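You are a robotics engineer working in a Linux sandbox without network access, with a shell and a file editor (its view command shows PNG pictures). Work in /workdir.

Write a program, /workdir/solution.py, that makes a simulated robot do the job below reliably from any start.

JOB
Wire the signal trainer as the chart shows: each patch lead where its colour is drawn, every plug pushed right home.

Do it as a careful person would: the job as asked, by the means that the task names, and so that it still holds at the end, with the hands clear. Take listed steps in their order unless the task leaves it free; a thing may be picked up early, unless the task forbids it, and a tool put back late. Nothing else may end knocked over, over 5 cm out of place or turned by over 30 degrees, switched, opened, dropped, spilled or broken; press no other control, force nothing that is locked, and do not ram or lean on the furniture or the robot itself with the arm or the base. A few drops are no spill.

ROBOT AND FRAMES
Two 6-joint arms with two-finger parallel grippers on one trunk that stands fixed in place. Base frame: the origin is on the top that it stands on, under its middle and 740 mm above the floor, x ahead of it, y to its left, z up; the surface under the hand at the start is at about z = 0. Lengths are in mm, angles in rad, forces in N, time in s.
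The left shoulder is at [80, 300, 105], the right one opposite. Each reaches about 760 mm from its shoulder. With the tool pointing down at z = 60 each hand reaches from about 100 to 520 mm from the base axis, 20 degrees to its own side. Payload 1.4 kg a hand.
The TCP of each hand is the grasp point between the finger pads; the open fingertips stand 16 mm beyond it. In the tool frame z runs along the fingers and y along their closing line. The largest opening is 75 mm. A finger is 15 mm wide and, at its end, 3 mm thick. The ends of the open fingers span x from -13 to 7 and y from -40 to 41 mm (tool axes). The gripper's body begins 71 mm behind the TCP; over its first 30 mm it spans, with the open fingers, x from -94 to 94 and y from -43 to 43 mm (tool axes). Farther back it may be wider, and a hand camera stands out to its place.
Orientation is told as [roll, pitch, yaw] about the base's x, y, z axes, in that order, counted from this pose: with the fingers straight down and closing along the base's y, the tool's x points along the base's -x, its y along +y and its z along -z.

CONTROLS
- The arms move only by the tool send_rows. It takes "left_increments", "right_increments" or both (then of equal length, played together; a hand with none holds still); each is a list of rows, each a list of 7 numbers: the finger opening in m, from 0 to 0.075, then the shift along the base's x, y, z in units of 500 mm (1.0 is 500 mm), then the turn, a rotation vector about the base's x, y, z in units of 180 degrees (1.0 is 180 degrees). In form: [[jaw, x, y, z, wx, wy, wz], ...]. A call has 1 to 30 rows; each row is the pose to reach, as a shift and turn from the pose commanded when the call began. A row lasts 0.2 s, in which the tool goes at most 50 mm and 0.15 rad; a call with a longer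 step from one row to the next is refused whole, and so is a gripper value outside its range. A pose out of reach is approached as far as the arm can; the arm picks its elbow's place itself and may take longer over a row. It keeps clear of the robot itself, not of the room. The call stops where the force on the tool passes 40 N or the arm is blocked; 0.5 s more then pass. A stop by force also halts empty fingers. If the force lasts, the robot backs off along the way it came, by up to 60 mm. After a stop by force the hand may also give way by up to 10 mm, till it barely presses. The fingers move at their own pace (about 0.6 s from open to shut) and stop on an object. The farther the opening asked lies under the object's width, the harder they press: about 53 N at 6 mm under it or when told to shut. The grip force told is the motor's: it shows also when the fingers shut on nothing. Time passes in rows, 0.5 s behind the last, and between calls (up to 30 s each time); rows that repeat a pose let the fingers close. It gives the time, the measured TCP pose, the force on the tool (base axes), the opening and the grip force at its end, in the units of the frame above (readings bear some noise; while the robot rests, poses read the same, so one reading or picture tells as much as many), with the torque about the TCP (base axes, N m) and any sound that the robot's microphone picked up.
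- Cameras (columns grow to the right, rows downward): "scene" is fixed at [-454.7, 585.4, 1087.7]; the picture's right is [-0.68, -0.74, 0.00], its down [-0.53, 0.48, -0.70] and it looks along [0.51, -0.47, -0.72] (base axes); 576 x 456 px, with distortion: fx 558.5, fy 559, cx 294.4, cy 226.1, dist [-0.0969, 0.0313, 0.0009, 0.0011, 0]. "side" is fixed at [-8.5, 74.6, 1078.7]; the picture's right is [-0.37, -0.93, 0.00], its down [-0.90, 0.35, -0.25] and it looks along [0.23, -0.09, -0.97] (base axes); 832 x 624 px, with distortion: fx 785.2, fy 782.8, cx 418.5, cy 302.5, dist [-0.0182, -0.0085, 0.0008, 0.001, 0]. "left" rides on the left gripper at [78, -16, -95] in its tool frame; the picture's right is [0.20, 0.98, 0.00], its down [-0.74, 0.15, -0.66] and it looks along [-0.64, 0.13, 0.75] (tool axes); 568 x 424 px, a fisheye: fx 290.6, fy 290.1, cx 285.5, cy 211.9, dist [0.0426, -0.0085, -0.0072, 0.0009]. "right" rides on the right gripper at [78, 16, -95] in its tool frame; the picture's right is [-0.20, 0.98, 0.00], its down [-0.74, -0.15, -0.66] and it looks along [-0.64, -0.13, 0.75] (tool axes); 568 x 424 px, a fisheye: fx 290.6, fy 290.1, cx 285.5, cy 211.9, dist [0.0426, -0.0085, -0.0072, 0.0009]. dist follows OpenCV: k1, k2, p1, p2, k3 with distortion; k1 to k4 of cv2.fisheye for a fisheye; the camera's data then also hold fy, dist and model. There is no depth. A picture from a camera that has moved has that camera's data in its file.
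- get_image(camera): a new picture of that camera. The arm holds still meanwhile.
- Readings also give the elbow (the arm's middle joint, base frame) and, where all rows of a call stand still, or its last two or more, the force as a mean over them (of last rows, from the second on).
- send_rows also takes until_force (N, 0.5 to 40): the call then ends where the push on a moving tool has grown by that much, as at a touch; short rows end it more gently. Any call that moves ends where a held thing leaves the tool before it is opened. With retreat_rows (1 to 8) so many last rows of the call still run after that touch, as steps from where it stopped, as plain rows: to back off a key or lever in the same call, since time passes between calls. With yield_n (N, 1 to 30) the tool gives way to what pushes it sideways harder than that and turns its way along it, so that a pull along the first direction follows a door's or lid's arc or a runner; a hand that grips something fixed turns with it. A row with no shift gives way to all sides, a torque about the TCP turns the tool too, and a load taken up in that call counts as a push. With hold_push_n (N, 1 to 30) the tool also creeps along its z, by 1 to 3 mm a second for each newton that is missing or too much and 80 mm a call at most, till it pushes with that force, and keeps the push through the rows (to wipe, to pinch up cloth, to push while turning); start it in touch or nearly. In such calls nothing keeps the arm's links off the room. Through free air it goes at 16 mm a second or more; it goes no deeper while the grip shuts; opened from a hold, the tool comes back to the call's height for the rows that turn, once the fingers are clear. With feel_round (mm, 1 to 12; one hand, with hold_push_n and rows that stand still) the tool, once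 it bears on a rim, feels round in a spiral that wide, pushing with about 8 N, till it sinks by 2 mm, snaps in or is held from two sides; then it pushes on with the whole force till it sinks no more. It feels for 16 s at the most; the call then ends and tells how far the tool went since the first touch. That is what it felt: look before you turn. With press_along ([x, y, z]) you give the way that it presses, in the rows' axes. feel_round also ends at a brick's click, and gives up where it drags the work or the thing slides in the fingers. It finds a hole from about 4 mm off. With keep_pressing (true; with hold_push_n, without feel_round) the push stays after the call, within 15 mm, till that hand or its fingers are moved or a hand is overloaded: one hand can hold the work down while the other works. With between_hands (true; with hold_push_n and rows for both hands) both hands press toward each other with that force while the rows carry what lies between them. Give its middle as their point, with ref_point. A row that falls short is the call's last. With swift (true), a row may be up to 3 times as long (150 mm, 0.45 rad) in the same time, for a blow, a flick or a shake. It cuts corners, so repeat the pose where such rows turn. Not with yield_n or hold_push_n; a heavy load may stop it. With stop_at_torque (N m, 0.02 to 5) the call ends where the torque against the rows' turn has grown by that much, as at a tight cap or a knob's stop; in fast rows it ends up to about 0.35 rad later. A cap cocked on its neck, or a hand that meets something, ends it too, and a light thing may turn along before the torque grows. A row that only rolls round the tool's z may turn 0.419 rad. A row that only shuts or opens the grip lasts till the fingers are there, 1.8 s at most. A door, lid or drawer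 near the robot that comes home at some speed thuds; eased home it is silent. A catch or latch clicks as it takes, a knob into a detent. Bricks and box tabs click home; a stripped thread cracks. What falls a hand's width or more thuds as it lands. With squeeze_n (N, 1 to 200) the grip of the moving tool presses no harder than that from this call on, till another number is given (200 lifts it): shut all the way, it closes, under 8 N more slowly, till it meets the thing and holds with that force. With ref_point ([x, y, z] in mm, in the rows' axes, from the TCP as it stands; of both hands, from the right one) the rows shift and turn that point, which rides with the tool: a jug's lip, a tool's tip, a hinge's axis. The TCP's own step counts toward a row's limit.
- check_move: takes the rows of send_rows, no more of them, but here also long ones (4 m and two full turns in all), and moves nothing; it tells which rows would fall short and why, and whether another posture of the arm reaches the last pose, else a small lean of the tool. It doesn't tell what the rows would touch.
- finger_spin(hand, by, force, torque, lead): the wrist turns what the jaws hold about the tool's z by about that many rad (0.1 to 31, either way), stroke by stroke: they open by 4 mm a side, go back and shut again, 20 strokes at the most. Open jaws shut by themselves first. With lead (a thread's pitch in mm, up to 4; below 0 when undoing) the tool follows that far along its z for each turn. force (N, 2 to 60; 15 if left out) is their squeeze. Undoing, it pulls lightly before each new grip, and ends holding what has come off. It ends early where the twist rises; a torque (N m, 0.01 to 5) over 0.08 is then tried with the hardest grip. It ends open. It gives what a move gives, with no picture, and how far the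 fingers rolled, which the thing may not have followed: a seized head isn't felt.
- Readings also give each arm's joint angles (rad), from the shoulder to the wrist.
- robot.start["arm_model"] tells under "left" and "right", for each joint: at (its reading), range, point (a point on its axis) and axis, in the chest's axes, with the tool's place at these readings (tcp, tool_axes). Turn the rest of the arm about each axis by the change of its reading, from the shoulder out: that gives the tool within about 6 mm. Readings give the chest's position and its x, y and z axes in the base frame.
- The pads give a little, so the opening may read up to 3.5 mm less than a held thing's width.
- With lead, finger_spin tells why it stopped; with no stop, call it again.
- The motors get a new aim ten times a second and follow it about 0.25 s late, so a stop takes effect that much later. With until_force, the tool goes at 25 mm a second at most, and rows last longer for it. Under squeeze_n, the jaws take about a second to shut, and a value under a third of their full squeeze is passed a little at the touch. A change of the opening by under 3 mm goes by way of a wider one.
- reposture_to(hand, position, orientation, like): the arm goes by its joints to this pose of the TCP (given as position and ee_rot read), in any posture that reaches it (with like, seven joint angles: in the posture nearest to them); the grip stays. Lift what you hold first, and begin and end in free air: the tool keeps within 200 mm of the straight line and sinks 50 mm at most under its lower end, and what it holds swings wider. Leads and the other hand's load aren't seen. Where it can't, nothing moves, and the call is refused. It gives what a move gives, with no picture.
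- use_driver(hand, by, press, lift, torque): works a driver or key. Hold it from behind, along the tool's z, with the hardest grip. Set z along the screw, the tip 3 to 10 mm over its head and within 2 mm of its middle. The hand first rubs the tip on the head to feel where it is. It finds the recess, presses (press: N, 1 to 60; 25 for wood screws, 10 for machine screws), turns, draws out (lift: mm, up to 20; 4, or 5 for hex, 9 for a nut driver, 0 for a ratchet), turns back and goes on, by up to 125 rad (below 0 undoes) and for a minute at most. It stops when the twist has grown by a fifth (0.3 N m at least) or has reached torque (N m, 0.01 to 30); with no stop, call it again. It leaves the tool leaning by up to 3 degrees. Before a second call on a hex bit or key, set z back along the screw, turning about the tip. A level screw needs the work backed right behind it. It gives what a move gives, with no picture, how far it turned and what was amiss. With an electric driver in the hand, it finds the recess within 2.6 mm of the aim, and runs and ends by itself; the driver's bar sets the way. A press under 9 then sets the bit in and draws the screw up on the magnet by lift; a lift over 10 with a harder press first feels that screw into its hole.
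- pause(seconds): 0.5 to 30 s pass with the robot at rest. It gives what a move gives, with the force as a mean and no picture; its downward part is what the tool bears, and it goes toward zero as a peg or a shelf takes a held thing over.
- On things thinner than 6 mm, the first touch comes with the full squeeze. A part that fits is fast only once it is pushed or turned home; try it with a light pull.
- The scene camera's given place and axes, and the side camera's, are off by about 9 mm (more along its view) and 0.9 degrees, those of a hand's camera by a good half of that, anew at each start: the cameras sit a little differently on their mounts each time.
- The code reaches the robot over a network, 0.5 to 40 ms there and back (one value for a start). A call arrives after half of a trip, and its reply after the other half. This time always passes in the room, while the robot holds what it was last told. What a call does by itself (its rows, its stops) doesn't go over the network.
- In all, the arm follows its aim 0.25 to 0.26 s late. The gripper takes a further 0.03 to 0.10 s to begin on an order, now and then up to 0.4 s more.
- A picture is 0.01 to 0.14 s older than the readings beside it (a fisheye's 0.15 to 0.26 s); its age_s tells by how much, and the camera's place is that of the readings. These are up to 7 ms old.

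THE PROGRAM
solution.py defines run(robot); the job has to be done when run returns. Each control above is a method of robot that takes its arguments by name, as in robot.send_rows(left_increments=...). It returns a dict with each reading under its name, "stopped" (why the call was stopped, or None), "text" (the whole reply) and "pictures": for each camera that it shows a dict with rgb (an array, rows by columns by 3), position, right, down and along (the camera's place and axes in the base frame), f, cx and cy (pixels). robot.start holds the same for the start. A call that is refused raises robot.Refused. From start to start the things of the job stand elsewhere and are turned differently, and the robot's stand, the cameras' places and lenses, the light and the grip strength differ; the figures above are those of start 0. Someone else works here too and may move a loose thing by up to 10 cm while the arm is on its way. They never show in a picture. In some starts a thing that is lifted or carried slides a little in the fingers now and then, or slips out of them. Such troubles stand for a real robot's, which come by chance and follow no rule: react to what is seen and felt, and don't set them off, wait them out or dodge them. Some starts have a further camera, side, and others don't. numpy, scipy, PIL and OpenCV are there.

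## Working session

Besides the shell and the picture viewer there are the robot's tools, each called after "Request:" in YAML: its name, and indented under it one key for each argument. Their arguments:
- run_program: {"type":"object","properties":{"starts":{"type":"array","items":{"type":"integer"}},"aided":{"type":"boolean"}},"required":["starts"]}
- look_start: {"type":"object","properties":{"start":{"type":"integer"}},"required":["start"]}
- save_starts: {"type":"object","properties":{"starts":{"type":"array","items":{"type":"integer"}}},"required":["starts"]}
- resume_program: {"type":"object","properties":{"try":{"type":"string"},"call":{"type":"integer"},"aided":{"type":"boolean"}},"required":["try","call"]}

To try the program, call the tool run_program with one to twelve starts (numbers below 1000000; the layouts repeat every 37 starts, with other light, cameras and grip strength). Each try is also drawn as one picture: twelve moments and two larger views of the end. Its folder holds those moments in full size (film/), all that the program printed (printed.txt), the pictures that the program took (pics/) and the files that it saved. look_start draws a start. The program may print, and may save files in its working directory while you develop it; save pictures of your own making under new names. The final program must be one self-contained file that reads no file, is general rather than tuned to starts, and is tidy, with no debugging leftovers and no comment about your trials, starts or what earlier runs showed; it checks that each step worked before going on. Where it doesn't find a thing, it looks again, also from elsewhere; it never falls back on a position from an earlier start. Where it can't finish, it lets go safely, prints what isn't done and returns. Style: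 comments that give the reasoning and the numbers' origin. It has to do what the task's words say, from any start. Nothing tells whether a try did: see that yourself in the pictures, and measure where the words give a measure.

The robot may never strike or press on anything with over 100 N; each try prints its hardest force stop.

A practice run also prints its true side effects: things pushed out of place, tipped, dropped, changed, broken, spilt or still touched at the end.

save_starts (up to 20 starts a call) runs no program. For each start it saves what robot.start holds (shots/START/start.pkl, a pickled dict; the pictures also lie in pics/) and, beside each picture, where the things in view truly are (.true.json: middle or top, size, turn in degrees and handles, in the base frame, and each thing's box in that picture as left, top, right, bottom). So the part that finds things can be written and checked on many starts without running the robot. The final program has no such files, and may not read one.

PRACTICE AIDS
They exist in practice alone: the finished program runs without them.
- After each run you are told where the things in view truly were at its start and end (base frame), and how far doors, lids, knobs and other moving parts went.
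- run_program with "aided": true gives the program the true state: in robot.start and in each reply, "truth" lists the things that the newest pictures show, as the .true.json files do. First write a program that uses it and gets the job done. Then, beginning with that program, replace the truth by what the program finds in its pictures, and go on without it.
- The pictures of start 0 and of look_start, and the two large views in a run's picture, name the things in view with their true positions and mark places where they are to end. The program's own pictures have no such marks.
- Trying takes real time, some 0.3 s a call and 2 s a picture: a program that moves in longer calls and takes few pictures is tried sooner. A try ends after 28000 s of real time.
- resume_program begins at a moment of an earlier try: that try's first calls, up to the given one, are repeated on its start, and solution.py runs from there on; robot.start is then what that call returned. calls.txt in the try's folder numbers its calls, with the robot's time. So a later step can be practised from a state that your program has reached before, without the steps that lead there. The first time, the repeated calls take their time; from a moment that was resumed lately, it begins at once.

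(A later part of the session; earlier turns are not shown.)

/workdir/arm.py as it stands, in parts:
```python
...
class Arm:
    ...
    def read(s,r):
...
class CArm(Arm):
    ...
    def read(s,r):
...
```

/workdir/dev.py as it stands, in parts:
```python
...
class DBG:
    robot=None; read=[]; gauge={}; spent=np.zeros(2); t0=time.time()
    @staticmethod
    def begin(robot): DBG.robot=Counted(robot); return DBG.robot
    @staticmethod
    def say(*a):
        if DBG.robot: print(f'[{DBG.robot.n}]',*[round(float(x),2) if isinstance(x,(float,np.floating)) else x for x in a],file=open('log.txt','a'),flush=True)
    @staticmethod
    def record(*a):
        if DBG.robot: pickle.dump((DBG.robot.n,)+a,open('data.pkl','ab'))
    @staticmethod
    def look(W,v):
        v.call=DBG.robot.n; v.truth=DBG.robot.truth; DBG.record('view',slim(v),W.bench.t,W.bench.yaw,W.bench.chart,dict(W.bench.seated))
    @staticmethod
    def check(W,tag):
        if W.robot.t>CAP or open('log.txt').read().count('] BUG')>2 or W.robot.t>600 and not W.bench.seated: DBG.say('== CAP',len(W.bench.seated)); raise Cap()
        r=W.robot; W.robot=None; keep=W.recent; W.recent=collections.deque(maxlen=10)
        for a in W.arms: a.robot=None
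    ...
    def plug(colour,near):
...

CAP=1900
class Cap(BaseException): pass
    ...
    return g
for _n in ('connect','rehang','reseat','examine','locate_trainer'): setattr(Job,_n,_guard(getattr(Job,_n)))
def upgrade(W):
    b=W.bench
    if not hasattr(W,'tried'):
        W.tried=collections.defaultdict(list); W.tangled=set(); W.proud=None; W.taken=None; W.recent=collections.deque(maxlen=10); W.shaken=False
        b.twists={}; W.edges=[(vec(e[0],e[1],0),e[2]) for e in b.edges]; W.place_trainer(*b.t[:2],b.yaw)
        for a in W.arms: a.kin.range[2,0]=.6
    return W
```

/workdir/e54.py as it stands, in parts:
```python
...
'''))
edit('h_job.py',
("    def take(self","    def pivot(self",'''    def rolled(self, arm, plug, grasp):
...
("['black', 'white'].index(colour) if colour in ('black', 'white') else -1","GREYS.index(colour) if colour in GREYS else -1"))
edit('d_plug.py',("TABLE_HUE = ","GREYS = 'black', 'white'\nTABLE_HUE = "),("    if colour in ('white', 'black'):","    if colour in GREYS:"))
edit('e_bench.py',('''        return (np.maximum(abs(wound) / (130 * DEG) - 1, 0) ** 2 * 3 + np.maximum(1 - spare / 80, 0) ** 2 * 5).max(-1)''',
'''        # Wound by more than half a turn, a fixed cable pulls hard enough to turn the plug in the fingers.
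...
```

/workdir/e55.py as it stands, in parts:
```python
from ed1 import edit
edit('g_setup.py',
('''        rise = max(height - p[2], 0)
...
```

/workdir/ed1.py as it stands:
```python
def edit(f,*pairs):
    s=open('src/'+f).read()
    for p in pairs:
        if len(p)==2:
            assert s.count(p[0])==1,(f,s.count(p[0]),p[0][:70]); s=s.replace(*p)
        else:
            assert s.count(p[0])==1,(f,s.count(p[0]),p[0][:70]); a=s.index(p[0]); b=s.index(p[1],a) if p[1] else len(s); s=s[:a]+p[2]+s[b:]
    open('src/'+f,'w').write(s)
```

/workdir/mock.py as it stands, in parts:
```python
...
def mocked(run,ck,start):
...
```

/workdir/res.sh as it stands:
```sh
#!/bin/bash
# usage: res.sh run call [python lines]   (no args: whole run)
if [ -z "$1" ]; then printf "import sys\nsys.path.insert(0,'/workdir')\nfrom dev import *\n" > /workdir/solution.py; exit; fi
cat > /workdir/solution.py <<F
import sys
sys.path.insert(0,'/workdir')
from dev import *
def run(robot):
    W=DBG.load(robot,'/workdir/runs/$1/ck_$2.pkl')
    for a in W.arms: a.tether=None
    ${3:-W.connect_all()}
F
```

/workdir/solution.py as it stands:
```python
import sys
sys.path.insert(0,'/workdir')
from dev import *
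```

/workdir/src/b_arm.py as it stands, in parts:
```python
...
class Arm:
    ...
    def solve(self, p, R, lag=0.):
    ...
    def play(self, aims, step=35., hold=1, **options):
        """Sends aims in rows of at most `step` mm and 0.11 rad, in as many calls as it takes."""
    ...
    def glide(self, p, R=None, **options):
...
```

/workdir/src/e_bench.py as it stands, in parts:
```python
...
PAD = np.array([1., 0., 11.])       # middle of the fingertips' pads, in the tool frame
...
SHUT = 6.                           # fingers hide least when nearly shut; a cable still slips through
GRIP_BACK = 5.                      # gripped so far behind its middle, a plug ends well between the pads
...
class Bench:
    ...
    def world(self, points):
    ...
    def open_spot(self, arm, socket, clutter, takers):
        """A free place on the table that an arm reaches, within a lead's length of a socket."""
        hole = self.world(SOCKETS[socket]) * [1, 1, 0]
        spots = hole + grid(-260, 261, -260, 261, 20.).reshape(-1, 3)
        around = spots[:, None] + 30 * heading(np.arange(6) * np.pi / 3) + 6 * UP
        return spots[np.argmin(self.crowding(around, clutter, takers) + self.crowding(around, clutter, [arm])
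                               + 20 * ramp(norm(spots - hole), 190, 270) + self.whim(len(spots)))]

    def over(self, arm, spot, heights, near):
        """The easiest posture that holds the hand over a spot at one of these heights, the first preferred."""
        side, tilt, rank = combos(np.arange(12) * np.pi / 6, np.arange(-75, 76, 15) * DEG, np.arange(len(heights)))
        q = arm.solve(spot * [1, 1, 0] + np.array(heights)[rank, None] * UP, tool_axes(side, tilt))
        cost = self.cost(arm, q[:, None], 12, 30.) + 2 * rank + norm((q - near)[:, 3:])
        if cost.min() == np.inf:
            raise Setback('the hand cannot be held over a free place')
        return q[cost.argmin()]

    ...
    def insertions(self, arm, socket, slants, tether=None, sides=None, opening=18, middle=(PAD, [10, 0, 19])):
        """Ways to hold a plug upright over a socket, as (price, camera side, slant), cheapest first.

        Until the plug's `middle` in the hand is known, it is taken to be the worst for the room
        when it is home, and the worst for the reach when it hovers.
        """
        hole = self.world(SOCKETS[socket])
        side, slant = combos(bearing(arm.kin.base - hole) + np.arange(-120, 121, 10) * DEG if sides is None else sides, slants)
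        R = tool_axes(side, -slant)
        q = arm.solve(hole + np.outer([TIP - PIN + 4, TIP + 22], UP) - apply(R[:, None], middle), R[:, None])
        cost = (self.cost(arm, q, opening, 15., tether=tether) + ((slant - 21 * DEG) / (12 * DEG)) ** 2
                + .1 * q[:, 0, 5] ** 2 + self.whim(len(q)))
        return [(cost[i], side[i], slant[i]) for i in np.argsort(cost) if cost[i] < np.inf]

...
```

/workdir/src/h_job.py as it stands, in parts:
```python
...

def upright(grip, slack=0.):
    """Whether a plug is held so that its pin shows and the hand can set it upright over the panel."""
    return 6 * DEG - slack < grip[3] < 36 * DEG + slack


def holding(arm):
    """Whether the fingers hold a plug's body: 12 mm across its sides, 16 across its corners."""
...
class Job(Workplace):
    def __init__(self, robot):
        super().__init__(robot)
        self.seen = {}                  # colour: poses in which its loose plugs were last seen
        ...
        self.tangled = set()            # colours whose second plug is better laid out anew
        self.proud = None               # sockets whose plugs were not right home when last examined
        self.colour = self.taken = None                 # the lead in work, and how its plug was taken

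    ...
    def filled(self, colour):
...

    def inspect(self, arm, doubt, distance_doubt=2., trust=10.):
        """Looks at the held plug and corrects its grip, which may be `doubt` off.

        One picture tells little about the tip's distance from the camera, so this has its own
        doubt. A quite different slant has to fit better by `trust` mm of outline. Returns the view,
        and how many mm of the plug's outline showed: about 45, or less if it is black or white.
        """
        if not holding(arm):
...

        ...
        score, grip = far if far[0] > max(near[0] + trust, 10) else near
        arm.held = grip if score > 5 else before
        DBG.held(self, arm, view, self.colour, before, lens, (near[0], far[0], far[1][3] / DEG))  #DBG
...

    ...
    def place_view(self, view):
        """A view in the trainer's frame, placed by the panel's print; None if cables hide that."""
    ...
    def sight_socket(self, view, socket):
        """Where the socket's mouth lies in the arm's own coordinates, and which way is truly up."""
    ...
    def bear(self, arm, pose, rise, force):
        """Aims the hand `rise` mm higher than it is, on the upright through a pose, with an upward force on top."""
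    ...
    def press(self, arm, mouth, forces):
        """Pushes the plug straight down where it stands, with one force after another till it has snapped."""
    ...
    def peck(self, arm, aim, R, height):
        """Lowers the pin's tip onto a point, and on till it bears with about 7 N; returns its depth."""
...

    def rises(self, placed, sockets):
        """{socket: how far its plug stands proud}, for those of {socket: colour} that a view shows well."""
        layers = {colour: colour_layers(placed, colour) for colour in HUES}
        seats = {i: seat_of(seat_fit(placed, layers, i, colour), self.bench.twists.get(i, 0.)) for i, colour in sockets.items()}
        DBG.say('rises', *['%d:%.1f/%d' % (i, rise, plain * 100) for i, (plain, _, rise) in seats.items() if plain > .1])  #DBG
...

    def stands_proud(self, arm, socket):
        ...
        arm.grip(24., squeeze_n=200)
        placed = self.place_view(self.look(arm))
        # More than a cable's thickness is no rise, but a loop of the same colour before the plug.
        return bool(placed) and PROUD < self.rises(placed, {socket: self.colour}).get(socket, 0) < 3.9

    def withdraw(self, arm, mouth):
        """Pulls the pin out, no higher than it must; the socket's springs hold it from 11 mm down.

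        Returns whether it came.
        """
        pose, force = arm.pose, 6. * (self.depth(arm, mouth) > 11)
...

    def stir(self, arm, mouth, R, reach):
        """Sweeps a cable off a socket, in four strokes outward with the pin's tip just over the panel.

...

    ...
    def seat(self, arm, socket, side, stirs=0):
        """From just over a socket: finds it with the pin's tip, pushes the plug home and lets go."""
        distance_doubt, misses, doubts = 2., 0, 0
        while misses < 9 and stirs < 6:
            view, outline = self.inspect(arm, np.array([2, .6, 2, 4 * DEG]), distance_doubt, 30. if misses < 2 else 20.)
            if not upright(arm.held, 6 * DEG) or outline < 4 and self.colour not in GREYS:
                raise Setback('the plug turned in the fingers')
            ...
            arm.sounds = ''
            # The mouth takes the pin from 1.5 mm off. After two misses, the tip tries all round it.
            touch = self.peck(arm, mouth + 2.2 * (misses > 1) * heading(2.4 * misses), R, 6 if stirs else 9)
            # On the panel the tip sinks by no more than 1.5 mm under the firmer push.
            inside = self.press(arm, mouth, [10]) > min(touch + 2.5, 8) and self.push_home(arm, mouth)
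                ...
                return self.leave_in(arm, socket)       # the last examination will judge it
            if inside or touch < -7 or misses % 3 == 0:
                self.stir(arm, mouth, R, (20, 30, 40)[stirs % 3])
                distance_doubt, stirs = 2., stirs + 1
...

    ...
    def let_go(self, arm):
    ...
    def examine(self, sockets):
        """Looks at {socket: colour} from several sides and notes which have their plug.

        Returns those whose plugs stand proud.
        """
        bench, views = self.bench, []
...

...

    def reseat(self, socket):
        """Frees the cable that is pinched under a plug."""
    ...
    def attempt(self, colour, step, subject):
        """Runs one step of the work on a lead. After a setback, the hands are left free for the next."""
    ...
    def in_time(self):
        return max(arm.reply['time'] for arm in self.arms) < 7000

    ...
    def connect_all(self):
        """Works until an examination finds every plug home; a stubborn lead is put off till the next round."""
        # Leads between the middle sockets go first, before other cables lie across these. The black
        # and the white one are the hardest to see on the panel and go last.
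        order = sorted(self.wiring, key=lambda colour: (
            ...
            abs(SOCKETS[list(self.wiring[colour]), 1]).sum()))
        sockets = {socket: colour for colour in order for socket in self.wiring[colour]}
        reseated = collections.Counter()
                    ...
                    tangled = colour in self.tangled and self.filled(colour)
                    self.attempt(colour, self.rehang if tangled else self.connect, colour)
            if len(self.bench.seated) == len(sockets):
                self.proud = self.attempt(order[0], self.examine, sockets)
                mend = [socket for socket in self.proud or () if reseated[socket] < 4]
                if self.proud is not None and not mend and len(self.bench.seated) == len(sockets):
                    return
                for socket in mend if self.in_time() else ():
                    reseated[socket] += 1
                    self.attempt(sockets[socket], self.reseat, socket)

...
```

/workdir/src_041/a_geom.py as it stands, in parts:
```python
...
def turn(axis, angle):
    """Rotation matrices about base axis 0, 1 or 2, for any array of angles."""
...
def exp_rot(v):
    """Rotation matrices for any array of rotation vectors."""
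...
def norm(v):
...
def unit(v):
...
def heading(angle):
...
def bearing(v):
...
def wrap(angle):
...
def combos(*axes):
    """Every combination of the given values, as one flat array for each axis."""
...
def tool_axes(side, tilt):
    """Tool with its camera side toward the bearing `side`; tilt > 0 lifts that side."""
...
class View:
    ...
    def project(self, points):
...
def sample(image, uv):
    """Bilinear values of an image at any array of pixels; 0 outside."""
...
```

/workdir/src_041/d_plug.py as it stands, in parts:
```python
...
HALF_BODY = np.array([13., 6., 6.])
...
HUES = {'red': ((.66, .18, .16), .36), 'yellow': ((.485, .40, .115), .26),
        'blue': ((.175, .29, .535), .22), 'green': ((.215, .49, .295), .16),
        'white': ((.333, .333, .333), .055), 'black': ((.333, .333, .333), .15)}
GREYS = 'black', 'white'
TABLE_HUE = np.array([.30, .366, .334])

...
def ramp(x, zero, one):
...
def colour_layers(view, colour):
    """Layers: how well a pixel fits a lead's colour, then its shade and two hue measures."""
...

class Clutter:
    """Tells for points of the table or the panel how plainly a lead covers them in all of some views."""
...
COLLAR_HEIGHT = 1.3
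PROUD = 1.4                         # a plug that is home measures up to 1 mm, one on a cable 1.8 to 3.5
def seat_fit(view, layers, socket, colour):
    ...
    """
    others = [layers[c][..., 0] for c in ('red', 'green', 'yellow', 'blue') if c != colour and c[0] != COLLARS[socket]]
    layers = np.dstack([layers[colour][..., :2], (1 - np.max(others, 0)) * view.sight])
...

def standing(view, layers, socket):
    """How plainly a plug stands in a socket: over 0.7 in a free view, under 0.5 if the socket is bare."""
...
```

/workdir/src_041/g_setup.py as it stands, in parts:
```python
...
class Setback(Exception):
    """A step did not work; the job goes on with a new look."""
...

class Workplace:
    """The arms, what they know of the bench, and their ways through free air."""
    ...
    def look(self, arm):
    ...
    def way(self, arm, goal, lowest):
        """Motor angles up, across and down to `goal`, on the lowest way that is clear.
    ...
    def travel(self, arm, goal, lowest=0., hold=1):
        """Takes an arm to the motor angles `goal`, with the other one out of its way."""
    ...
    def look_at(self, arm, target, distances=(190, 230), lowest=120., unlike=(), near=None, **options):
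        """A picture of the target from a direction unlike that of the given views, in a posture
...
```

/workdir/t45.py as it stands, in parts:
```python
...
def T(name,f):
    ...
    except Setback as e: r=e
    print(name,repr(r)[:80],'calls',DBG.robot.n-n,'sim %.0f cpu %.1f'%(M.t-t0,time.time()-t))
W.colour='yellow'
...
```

```bash
cd /workdir && python3 - <<'E'
from ed1 import edit
edit('d_plug.py',
("GREYS = 'black', 'white'\n","BRIGHT, GREYS = ('red', 'yellow', 'blue', 'green'), ('black', 'white')\n"),
("for c in ('red', 'green', 'yellow', 'blue') if c != colour","for c in BRIGHT if c != colour"),
('''def standing(view, layers, socket):''','''def foot_cables(view, layers, socket, colour):
    """Whether a cable shows, and whether it would, for each bright colour and point round a plug's foot.

    An arch may cross such a point in one view, but only a cable that lies there does so in all.
    """
    ring = SOCKETS[socket] + 8.5 * heading(np.arange(24) * np.pi / 12) + 2.5 * UP
    along = np.arange(-10, 50, 1.5)[:, None]
    line = ring + along[..., None] * unit(view.t - ring) - SOCKETS[socket]
    in_plug = (norm(line[..., :2]) < np.where(line[..., 2] < 30, 8.3, 4)) & (line[..., 2] > -.5) & (line[..., 2] < 40)
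    hidden, backed = (in_plug & (along > 0)).any(0), (in_plug & (along <= 0)).any(0)
    uv = view.project(ring)
    covers = np.array([ramp(sample(layers[c], uv)[..., 0], .15, .6) for c in BRIGHT])
    alike = np.array([[c == colour or c[0] == COLLARS[socket]] for c in BRIGHT])
    telling = (~hidden & ~(backed & alike) & ((covers.max(0) < .5) | (covers > .5))
               & (sample(view.sight, uv) > 0) & (norm(view.t - SOCKETS[socket]) < 300))
    return np.array([covers * telling, telling])


def standing(view, layers, socket):'''))
edit('e_bench.py',
('''        side, tilt, rank = combos(np.arange(12) * np.pi / 6, np.arange(-75, 76, 15) * DEG, np.arange(len(heights)))
        q = arm.solve(spot * [1, 1, 0] + np.array(heights)[rank, None] * UP, tool_axes(side, tilt))
        cost = self.cost(arm, q[:, None], 12, 30.) + 2 * rank + norm((q - near)[:, 3:])
''','''        side, tilt, rank, short = combos(np.arange(12) * np.pi / 6, np.arange(-75, 76, 15) * DEG,
                                         np.arange(len(heights)), [0, 60, 120])
        p = spot * [1, 1, 0] - short[:, None] * heading(bearing(spot - arm.kin.base)) + np.array(heights)[rank, None] * UP
        q = arm.solve(p, tool_axes(side, tilt))
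        cost = self.cost(arm, q[:, None], 12, 30.) + 2 * rank + short / 15 + norm((q - near)[:, 3:])
'''),
('''        hole = self.world(SOCKETS[socket])
        side, slant = combos(bearing(arm''','''        hole, rest = self.world(SOCKETS[socket]), copy.copy(self)
        rest.seated = self.seated.keys() - {socket}
        side, slant = combos(bearing(arm'''),
("cost = (self.cost(arm, q, opening, 15., tether=tether)","cost = (rest.cost(arm, q, opening, 15., tether=tether)"))
edit('g_setup.py',
('''class Workplace:''','''class Blocked(Setback):
    """A cable keeps getting between a plug and its socket."""


class Workplace:'''))
edit('h_job.py',
('''        self.proud = None               # sockets whose plugs were not right home when last examined
''','''        self.blocked = set()            # sockets that are to be freed of a cable
        self.proud = None               # sockets whose plugs were not right home when last examined
        self.crossed = {}               # socket: colour of the cable that was seen lying on it
        self.wrung = collections.defaultdict(lambda: [0.])      # colour: the twists that its lead has had
'''.replace("collections.defaultdict(lambda: [0.])      ","{colour: [0.] for colour in HUES}          ")),
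("def inspect(self, arm, doubt, distance_doubt=2., trust=10.):","def inspect(self, arm, doubt, distance_doubt=2., trust=10., least=5.):"),
('''doubt. A quite different slant has to fit better by `trust` mm of outline. Returns the view,
        and how many mm of the plug's outline showed: about 45, or less if it is black or white.''',
'''doubt. A fit needs `least` mm of outline, and one of a quite different slant `trust` mm more
        than the expected. Returns the view and the outline: about 45 mm, or less if black or white.'''),
("arm.held = grip if score > 5 else before","arm.held = grip if score > least else before"),
('''    def rises(self, placed, sockets):''','''        seats = {''','''    def rises(self, placed, layers, sockets):
        """{socket: how far its plug stands proud}, for those of {socket: colour} that a view shows well."""
'''),
('''        placed = self.place_view(self.look(arm))
        # More than a cable's thickness is no rise, but a loop of the same colour before the plug.
        return bool(placed) and PROUD < self.rises(placed, {socket: self.colour}).get(socket, 0) < 3.9
''','''        placed = self.place_view(self.look(arm))
        rises = self.rises(placed, all_layers(placed), {socket: self.colour}) if placed else {}
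        # More than a cable's thickness is no rise, but a loop of the same colour before the plug.
        return PROUD < rises.get(socket, 0) < 3.9
'''),
('''        Returns whether it came.
''','''    def stir(''','''        Returns whether it came; if not, it is pushed back in.
        """
        pose, force = arm.pose, 6. * (self.depth(arm, mouth) > 11)
        for _ in range(10):
            depth = self.depth(arm, mouth)
            if depth < -1.5:
                break
            self.bear(arm, pose, 3 if depth > 11 else depth + 4, force)
            DBG.say('pull', force, self.depth(arm, mouth), arm.force)  #DBG
            # Beyond 24 N the trainer may slide.
            force = 0. if self.depth(arm, mouth) < min(depth - 3, 11) else min(force + 4, 24)
        if self.depth(arm, mouth) < 3:
            return True
        arm.sounds = ''
        self.press(arm, mouth, (12, 15, 18))
        arm.play([arm.q], touching=True)
        return False

'''),
('''        distance_doubt, misses, doubts = 2., 0, 0
''','''            if not upright(arm.held, 6 * DEG)''','''        distance_doubt, misses, blocks, doubts = 2., 0, 0, 0
        while misses < len(ASIDE):
            # Against the white panel, a faint outline of the white plug is seldom the true one.
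            view, outline = self.inspect(arm, np.array([2, .6, 2, 4 * DEG]), distance_doubt,
                                         30. if misses < 2 else 20., 22. if self.colour == 'white' else 5.)
'''),
('''            # The mouth takes the pin from 1.5 mm off. After two misses, the tip tries all round it.
            touch = self.peck(arm, mouth + 2.2 * (misses > 1) * heading(2.4 * misses), R, 6 if stirs else 9)
''','''            touch = self.peck(arm, mouth + ASIDE[misses] * heading(side), R, 6 if stirs else 9)
'''),
('''            if inside or touch < -7 or misses % 3 == 0:
                self.stir''','''            blocks += inside or touch < -7
            if blocks > 3:
                self.blocked.add(socket)
                break
            if inside or touch < -7 or misses % 4 == 3:
                self.stir'''),
('''def upright(grip''','''# The mouth takes the pin from 1.5 mm off. Across the line of sight the tip is known to 0.8 mm;
# along it, these are the places (mm) that it tries.
ASIDE = 0, 0, 2.2, -2.2, 0, 4.4, -4.4, 1.1, -1.1, 6.6, -6.6


def upright(grip'''),
('''        Returns those whose plugs stand proud.
''','''    def reseat(''','''        Returns those whose plugs stand proud. A squeezed cable lifts a plug by as little as 1 mm,
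        which only tells together with that cable being seen at its foot.
        """
        bench, views = self.bench, []
        shown, rises, aimed = collections.defaultdict(list), collections.defaultdict(list), collections.Counter()
        cables = dict.fromkeys(sockets, np.zeros((2, len(BRIGHT), 1)))

        def touched(i):
            """For each colour, the chance that its cable lies at the plug: 0.78 by one view, 0.89 by three."""
            return ((cables[i][0] + .4) / (cables[i][1] + .8)).max(1)

        def doubtful(i):
            sure = len(rises[i]) > 2 or len(rises[i]) == 2 and max(rises[i]) <= PROUD
            maybe = .75 < touched(i).max() < .88 and max(rises[i], default=0) > .7
            return aimed[i] < 3 and (maybe or not sure or max(shown[i], default=0) < .6)

        def proud(i):
            if touched(i).max() > .88:
                return not rises[i] or np.median(rises[i]) > .7
            # The white plug's shaded edge makes it seem 0.5 mm higher.
            return (len(rises[i]) > (touched(i).max() < .75)
                    and sorted(rises[i])[(len(rises[i]) - 1) // 2] > PROUD + .5 * (sockets[i] == 'white'))
        while any(map(doubtful, sockets)):
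            socket = min(filter(doubtful, sockets), key=lambda i: len(rises[i]) + aimed[i])
            aimed[socket] += 1
            target = bench.world(SOCKETS[socket])
            arm = min(self.workers, key=lambda arm: norm(target - arm.kin.base) + 150 * (arm is not self.active))
            arm.jaw = SHUT
            view = self.look_at(arm, target, (220, 250), 155, unlike=views, tilts=(-35, -25, -15))
            views += [view] if view else []
            placed = view and self.place_view(view)
            if placed:
                layers = all_layers(placed)
                for i, rise in self.rises(placed, layers, sockets).items():
                    rises[i].append(rise)
                for i, colour in sockets.items():
                    cables[i] = cables[i] + foot_cables(placed, layers, i, colour)
                    if sample(placed.sight, placed.project(SOCKETS[i] + np.outer([0, 26], UP))).all():
                        shown[i].append(standing(placed, layers[colour], i))
        DBG.say('== EXAMINED', len(views), {i: (int(max(shown[i], default=-.1) * 10), np.array(rises[i]).tolist(), BRIGHT[touched(i).argmax()][0] + '%d' % (100 * touched(i).max())) for i in sockets})  #DBG
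        for i, colour in sockets.items():
            self.crossed[i] = BRIGHT[touched(i).argmax()] if touched(i).max() > .75 else None
            if max(shown[i], default=0) > .7:
                bench.seated[i] = colour
            elif len(shown[i]) > 2 and max(shown[i]) < .45:
                bench.seated.pop(i, None)
        return [i for i in sockets if i in bench.seated and proud(i)]

    def holds(self, socket, angle=0.):
        """Ways to grip a seated plug by its sides and turn it by an angle, as (price, arm, camera side, slant)."""
        bench, swing = self.bench, np.linspace(0, angle, 1 + int(abs(angle) / .25))
        for arm, quarter, slant in itertools.product(self.workers, range(4), np.arange(12, 31, 3) * DEG):
            side = bench.yaw + bench.twists.get(socket, 0.) + quarter * np.pi / 2
            ways = bench.insertions(arm, socket, [slant], sides=side + swing, opening=24)
            if len(ways) == len(swing):
                yield ways[-1][0] + 2 * (arm is not self.active), arm, side, slant

    def grip_seated(self, socket, arm, side, slant):
        """Grips a seated plug; returns the socket's mouth, the tool's axes and the grip."""
        body, grip = (COLLAR_HEIGHT + HALF_BODY[0]) * UP, PAD + GRIP_BACK * vec(np.sin(slant), 0, np.cos(slant))
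        R, arm.jaw = tool_axes(side, -slant), 24.
        self.travel(arm, arm.solve(self.bench.world(SOCKETS[socket]) + body + 40 * UP - R @ grip, R), hold=2)
        mouth, up = self.sight_socket(self.look(arm), socket)
        R = exp_rot(np.cross(UP, up)) @ R
        p = mouth + body - R @ grip
        for _ in range(3):
            arm.glide(p, R, step=7)
            DBG.say('about it', arm.pose[0] - p, arm.force)  #DBG
            if norm(arm.pose[0] - p) < 3.5 or arm.force[2] > 9:
                break
        if norm(arm.pose[0] - p) > 7:
            raise Setback('the fingers did not get about the plug')
        arm.grip(0., squeeze_n=200)
        DBG.say('gripped it', arm.width)  #DBG
        if not holding(arm):
            raise Setback('the fingers missed the plug')
        p, axes = arm.pose
        return mouth, R, np.r_[(mouth + body - p) @ axes * [1, 0, 1], slant]

    def unplug(self, socket):
        """Pulls a seated plug just out; returns arm, camera side, mouth and axes."""
        ways = sorted(self.holds(socket), key=lambda way: way[0])
        if not ways:
            raise Setback('the plug in socket %s cannot be gripped' % LABELS[socket])
        _, arm, side, slant = ways[0]
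        mouth, R, arm.held = self.grip_seated(socket, arm, side, slant)
        if not self.withdraw(arm, mouth):
            arm.held = None
            raise Setback('the plug does not come out')
        del self.bench.seated[socket]
        return arm, side, mouth, R

    def wring(self, colour):
        """Turns a plug of a lead in its socket.

        A twisted lead lies down on the panel in a loop that springs back whenever it is swept
        aside; with another twist, the loop lies elsewhere.
        """
        twists = self.wrung[colour]
        ways = [(price + abs(twists[-1] + angle) + 8 * ramp(abs(twists[-1] + angle - np.array(twists)), 100 * DEG, 0).sum(),
                 socket, angle, *way)
                for socket in self.filled(colour) for angle in np.array([-100, -60, 60, 100]) * DEG
                for price, *way in self.holds(socket, angle)]
        if not ways:
            raise Setback('no plug of the %s lead can be turned' % colour)
        _, socket, angle, arm, side, slant = min(ways, key=lambda way: way[0])
        DBG.say('== WRING', colour, socket, arm.hand, angle / DEG, 'side', wrap(side - self.bench.yaw) / DEG, slant / DEG)  #DBG
        mouth, _, grip = self.grip_seated(socket, arm, side, slant)
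        p, R = arm.pose
        # Aimed 2 mm low, the hand keeps the plug down; if the plug is fast, the soft wrist tells.
        for swing in turn(2, np.linspace(0, angle, 9)[1:]):
            arm.glide(mouth + swing @ (p - mouth) - 2 * UP, swing @ R, step=8, touching=True)
            DBG.say('swing', arm.pose[0] - mouth - swing @ (p - mouth), (abs(arm.aim - arm.q) * 1e3).round(), arm.force, arm.width)  #DBG
            if arm.stopped or abs(arm.aim - arm.q)[5] > .1:
                break
        twists.append(twists[-1] + wrap(bearing(arm.pose[1][:, 1]) - bearing(R[:, 1])))
        self.bench.twists[socket] = bearing(arm.pose[1][:, 1]) - self.bench.yaw
        arm.held, arm.sounds = grip, ''
        self.press(arm, mouth, [14])
        arm.play([arm.q], touching=True)
        self.let_go(arm)

    def unblock(self, socket):
        """Looks which cable lies on a bare socket, and moves it."""
        self.examine({socket: self.colour})
        if self.crossed[socket]:
            self.wring(self.crossed[socket])

'''),
('''        # Leads between the middle sockets go first, before other cables lie across these. The black
''','''        sockets = {socket''','''        # Leads to the middle sockets go first, before other cables lie across these. The black and
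        # the white one are the hardest to see on the panel and go last.
        order = sorted(self.wiring, key=lambda colour: (
            GREYS.index(colour) if colour in GREYS else -1,
            sorted(norm(SOCKETS[list(self.wiring[colour])] - MIDDLE).round())))
'''),
('''                    self.attempt(colour, self.rehang if tangled else self.connect, colour)
''','''                    self.attempt(colour, self.rehang if tangled else self.connect, colour)
                    while self.blocked:
                        self.attempt(colour, self.unblock, self.blocked.pop())
                if colour == 'yellow' and patience == 5: DBG.trial(self)  #DBG
'''),
("if reseated[socket] < 4]","if reseated[socket] < 5]"),
('''                    reseated[socket] += 1
''','''                    if reseated[socket] and self.crossed[socket]:
                        self.attempt(self.crossed[socket], self.wring, self.crossed[socket])
                    reseated[socket] += 1
'''),
("for arm in self.arms) < 7000","for arm in self.arms) < 4200"),
)
edit('d_plug.py',('''class Clutter:''','''def all_layers(view):
    return {colour: colour_layers(view, colour) for colour in HUES}


class Clutter:'''))
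edit('g_setup.py',('''class Blocked(Setback):
    """A cable keeps getting between a plug and its socket."""


''',''))
E
grep -n "blocked" src/*.py; sed -n '/def connect_all/,/def finish/p' src/h_job.py
```

```text
src/h_job.py:33:        self.blocked = set()            # sockets that are to be freed of a cable
src/h_job.py:576:                self.blocked.add(socket)
src/h_job.py:867:                    while self.blocked:
src/h_job.py:868:                        self.attempt(colour, self.unblock, self.blocked.pop())
    def connect_all(self):
        """Works until an examination finds every plug home; a stubborn lead is put off till the next round."""
        # Leads to the middle sockets go first, before other cables lie across these. The black and
        # the white one are the hardest to see on the panel and go last.
        order = sorted(self.wiring, key=lambda colour: (
            GREYS.index(colour) if colour in GREYS else -1,
            sorted(norm(SOCKETS[list(self.wiring[colour])] - MIDDLE).round())))
        sockets = {socket: colour for colour in order for socket in self.wiring[colour]}
        reseated = collections.Counter()
        for patience in range(5, 60, 4):
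            for colour in order:
                while self.bare(colour) and self.failures[colour] < patience and self.in_time():
                    tangled = colour in self.tangled and self.filled(colour)
                    self.attempt(colour, self.rehang if tangled else self.connect, colour)
                    while self.blocked:
                        self.attempt(colour, self.unblock, self.blocked.pop())
                if colour == 'yellow' and patience == 5: DBG.trial(self)  #DBG
            if len(self.bench.seated) == len(sockets):
                self.proud = self.attempt(order[0], self.examine, sockets)
                mend = [socket for socket in self.proud or () if reseated[socket] < 5]
                if self.proud is not None and not mend and len(self.bench.seated) == len(sockets):
                    return
                for socket in mend if self.in_time() else ():
                    if reseated[socket] and self.crossed[socket]:
                        self.attempt(self.crossed[socket], self.wring, self.crossed[socket])
                    reseated[socket] += 1
                    self.attempt(sockets[socket], self.reseat, socket)

    def finish(self):
```

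```bash
cd /workdir && python3 - <<'E'
from ed1 import edit
edit('h_job.py',('''                    self.attempt(sockets[socket], self.reseat, socket)
''','''                    self.attempt(sockets[socket], self.reseat, socket)
            if not self.in_time():
                return
'''))
s=open('dev.py').read()
s=s.replace('''    shots=0
''','''    @staticmethod
    def trial(W):
        if int(W.bench.t[1])%2: return
        def show():
            arm=W.active; arm.jaw=SHUT; W.look_at(arm,W.bench.world(vec(-40,50,TOP)),(250,280),185,tilts=(-15,0,15)); DBG.say('trial view')
        show(); W.attempt('yellow',W.wring,'yellow'); show()
    shots=0
''').replace("CAP=1900","CAP=2300").replace("'examine','locate_trainer'","'examine','locate_trainer','wring','unblock'").replace('''    return W
''','''    if not hasattr(W,'wrung'): W.wrung={c:[0.] for c in HUES}; W.crossed={}; W.blocked=set()
    return W
''') if 'def trial' not in s else s
open('dev.py','w').write(s)
E
tail -5 dev.py; cat > t66.py <<'E'
from mock import *
for run,st in (('041_start0',0),('041_start15',15),('041_start22',22)):
    ck=sorted(int(f.split('_')[-1][:-4]) for f in glob.glob(f'/workdir/runs/{run}/ck_*'))[-1]
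    W,M=mocked(run,ck,st); b=W.bench; print(run,len(b.seated))
    for c in W.wiring:
        t=time.time(); print(' ',c,{s:[a for a in (0,-100,-60,60,100) if list(W.holds(s,a*DEG))] for s in W.wiring[c]},round(time.time()-t,1))
def T(name,f):
    t=time.time(); n=DBG.robot.n; t0=M.t
    try: r=f()
    except Setback as e: r=e
    print(name,repr(r)[:80],'calls',DBG.robot.n-n,'sim %.0f cpu %.1f'%(M.t-t0,time.time()-t))
W.colour='red'
for k in range(4): T('wring',lambda:W.wring('yellow')); print(np.array(W.wrung['yellow'])/DEG)
T('unblock',lambda:W.unblock(10))
os.system('grep -a "WRING\|BUG\|EXAM" log.txt')
E
python3 t66.py; python3 t45.py
```

```text
        W.tried=collections.defaultdict(list); W.tangled=set(); W.proud=None; W.taken=None; W.recent=collections.deque(maxlen=10); W.shaken=False
        b.twists={}; W.edges=[(vec(e[0],e[1],0),e[2]) for e in b.edges]; W.place_trainer(*b.t[:2],b.yaw)
        for a in W.arms: a.kin.range[2,0]=.6
    if not hasattr(W,'wrung'): W.wrung={c:[0.] for c in HUES}; W.crossed={}; W.blocked=set()
    return W
[0] == WRING yellow 3 right 100.0 side -167.3 24.0
[18] == WRING yellow 3 right 100.0 side -157.17 27.0
[36] == WRING yellow 8 right 100.0 side 171.11 18.0
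[56] == WRING yellow 8 right 100.0 side -178.89 18.0
[84] == EXAMINED 3 {10: (-1, [], 'r50')}
041_start0 12
  red {0: [0, -60, 60], 10: [0, -100, -60, 60, 100]} 0.9
  yellow {3: [0, -100, -60, 60, 100], 8: [0, -100, -60, 60, 100]} 0.9
  blue {6: [0, -100, -60, 60, 100], 9: [0, -100, -60, 60, 100]} 0.8
  green {2: [0, -100, -60, 60, 100], 11: [0, -100, -60, 60, 100]} 0.9
  white {5: [0, -100, -60, 60, 100], 12: [0, -100, -60, 60, 100]} 0.7
  black {7: [0, -100, -60, 60, 100], 13: [0, -100, -60, 60, 100]} 0.6
041_start15 12
  red {0: [0, -100, -60, 60, 100], 10: [0, -60, 60]} 0.5
  yellow {3: [0, -100, -60, 60, 100], 8: [0, -100, -60, 60, 100]} 0.5
  blue {6: [0, -100, -60, 60, 100], 9: [0, -60, 60]} 0.5
  green {2: [0, -100, -60, 60, 100], 11: [0, -60, 60, 100]} 0.6
  white {5: [0, -100, -60, 60, 100], 12: [0, -100, -60, 60, 100]} 0.5
  black {7: [0, -100, -60, 60, 100], 13: [0, -100, -60, 60, 100]} 0.5
041_start22 12
  red {0: [0, -100, -60, 60, 100], 10: [0, -100, -60, 60, 100]} 1.0
  yellow {3: [0, -100, -60, 60, 100], 8: [0, -100, -60, 60, 100]} 1.0
  blue {6: [0, -100, -60, 100], 9: [0, -100, -60, 60, 100]} 0.9
  green {2: [0, -100, -60, 60, 100], 11: [0, -100, -60, 60, 100]} 1.0
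  white {5: [0, -100, -60, 60, 100], 12: [0, -100, -60, 60, 100]} 0.8
  black {7: [0, -100, -60, 60, 100], 13: [0, -100, -60, 60, 100]} 0.7
wring None calls 18 sim 26 cpu 1.0
[  0.  100.1]
wring None calls 18 sim 26 cpu 1.0
[  0.  100.1 200.1]
wring None calls 20 sim 31 cpu 1.0
[  0.  100.1 200.1 300.1]
wring None calls 18 sim 26 cpu 1.0
[  0.  100.1 200.1 300.1 400.1]
unblock None calls 10 sim 11 cpu 0.2
{11: 'green', 2: 'green', 8: 'yellow', 3: 'yellow'}
locate None calls 13 sim 14 cpu 0.9
examine [] calls 9 sim 11 cpu 0.2
unhook None calls 4 sim 5 cpu 0.0
unhook None calls 4 sim 5 cpu 0.0
unhook None calls 4 sim 7 cpu 0.0
unhook None calls 4 sim 8 cpu 0.0
reseat Setback('the plug turned in the fingers') calls 15 sim 23 cpu 0.5
recover None calls 10 sim 12 cpu 1.1
rehang Setback('the plug turned in the fingers') calls 36 sim 31 cpu 1.5
recover None calls 7 sim 8 cpu 1.2
connect Lost('no loose red plug was found') calls 68 sim 76 cpu 4.4
recover None calls 3 sim 2 cpu 0.0
Not done: the red plug is not in 24 V; the red plug is not in SENSOR +; the yellow plug is not in OUT 1; the yellow plug is not in MOTOR +; the blue plug is not in COM 1; the blue plug is not in MOTOR -; the white plug is not in OUT 3; the white plug is not in LAMP +; the black plug is not in COM 2; the black plug is not in LAMP -
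finish None calls 4 sim 5 cpu 0.0/workdir/t66.py:15: SyntaxWarning: invalid escape sequence '\|'
  os.system('grep -a "WRING\|BUG\|EXAM" log.txt')
```

```bash
cd /workdir && ./res.sh
```

```text
(no output)
```

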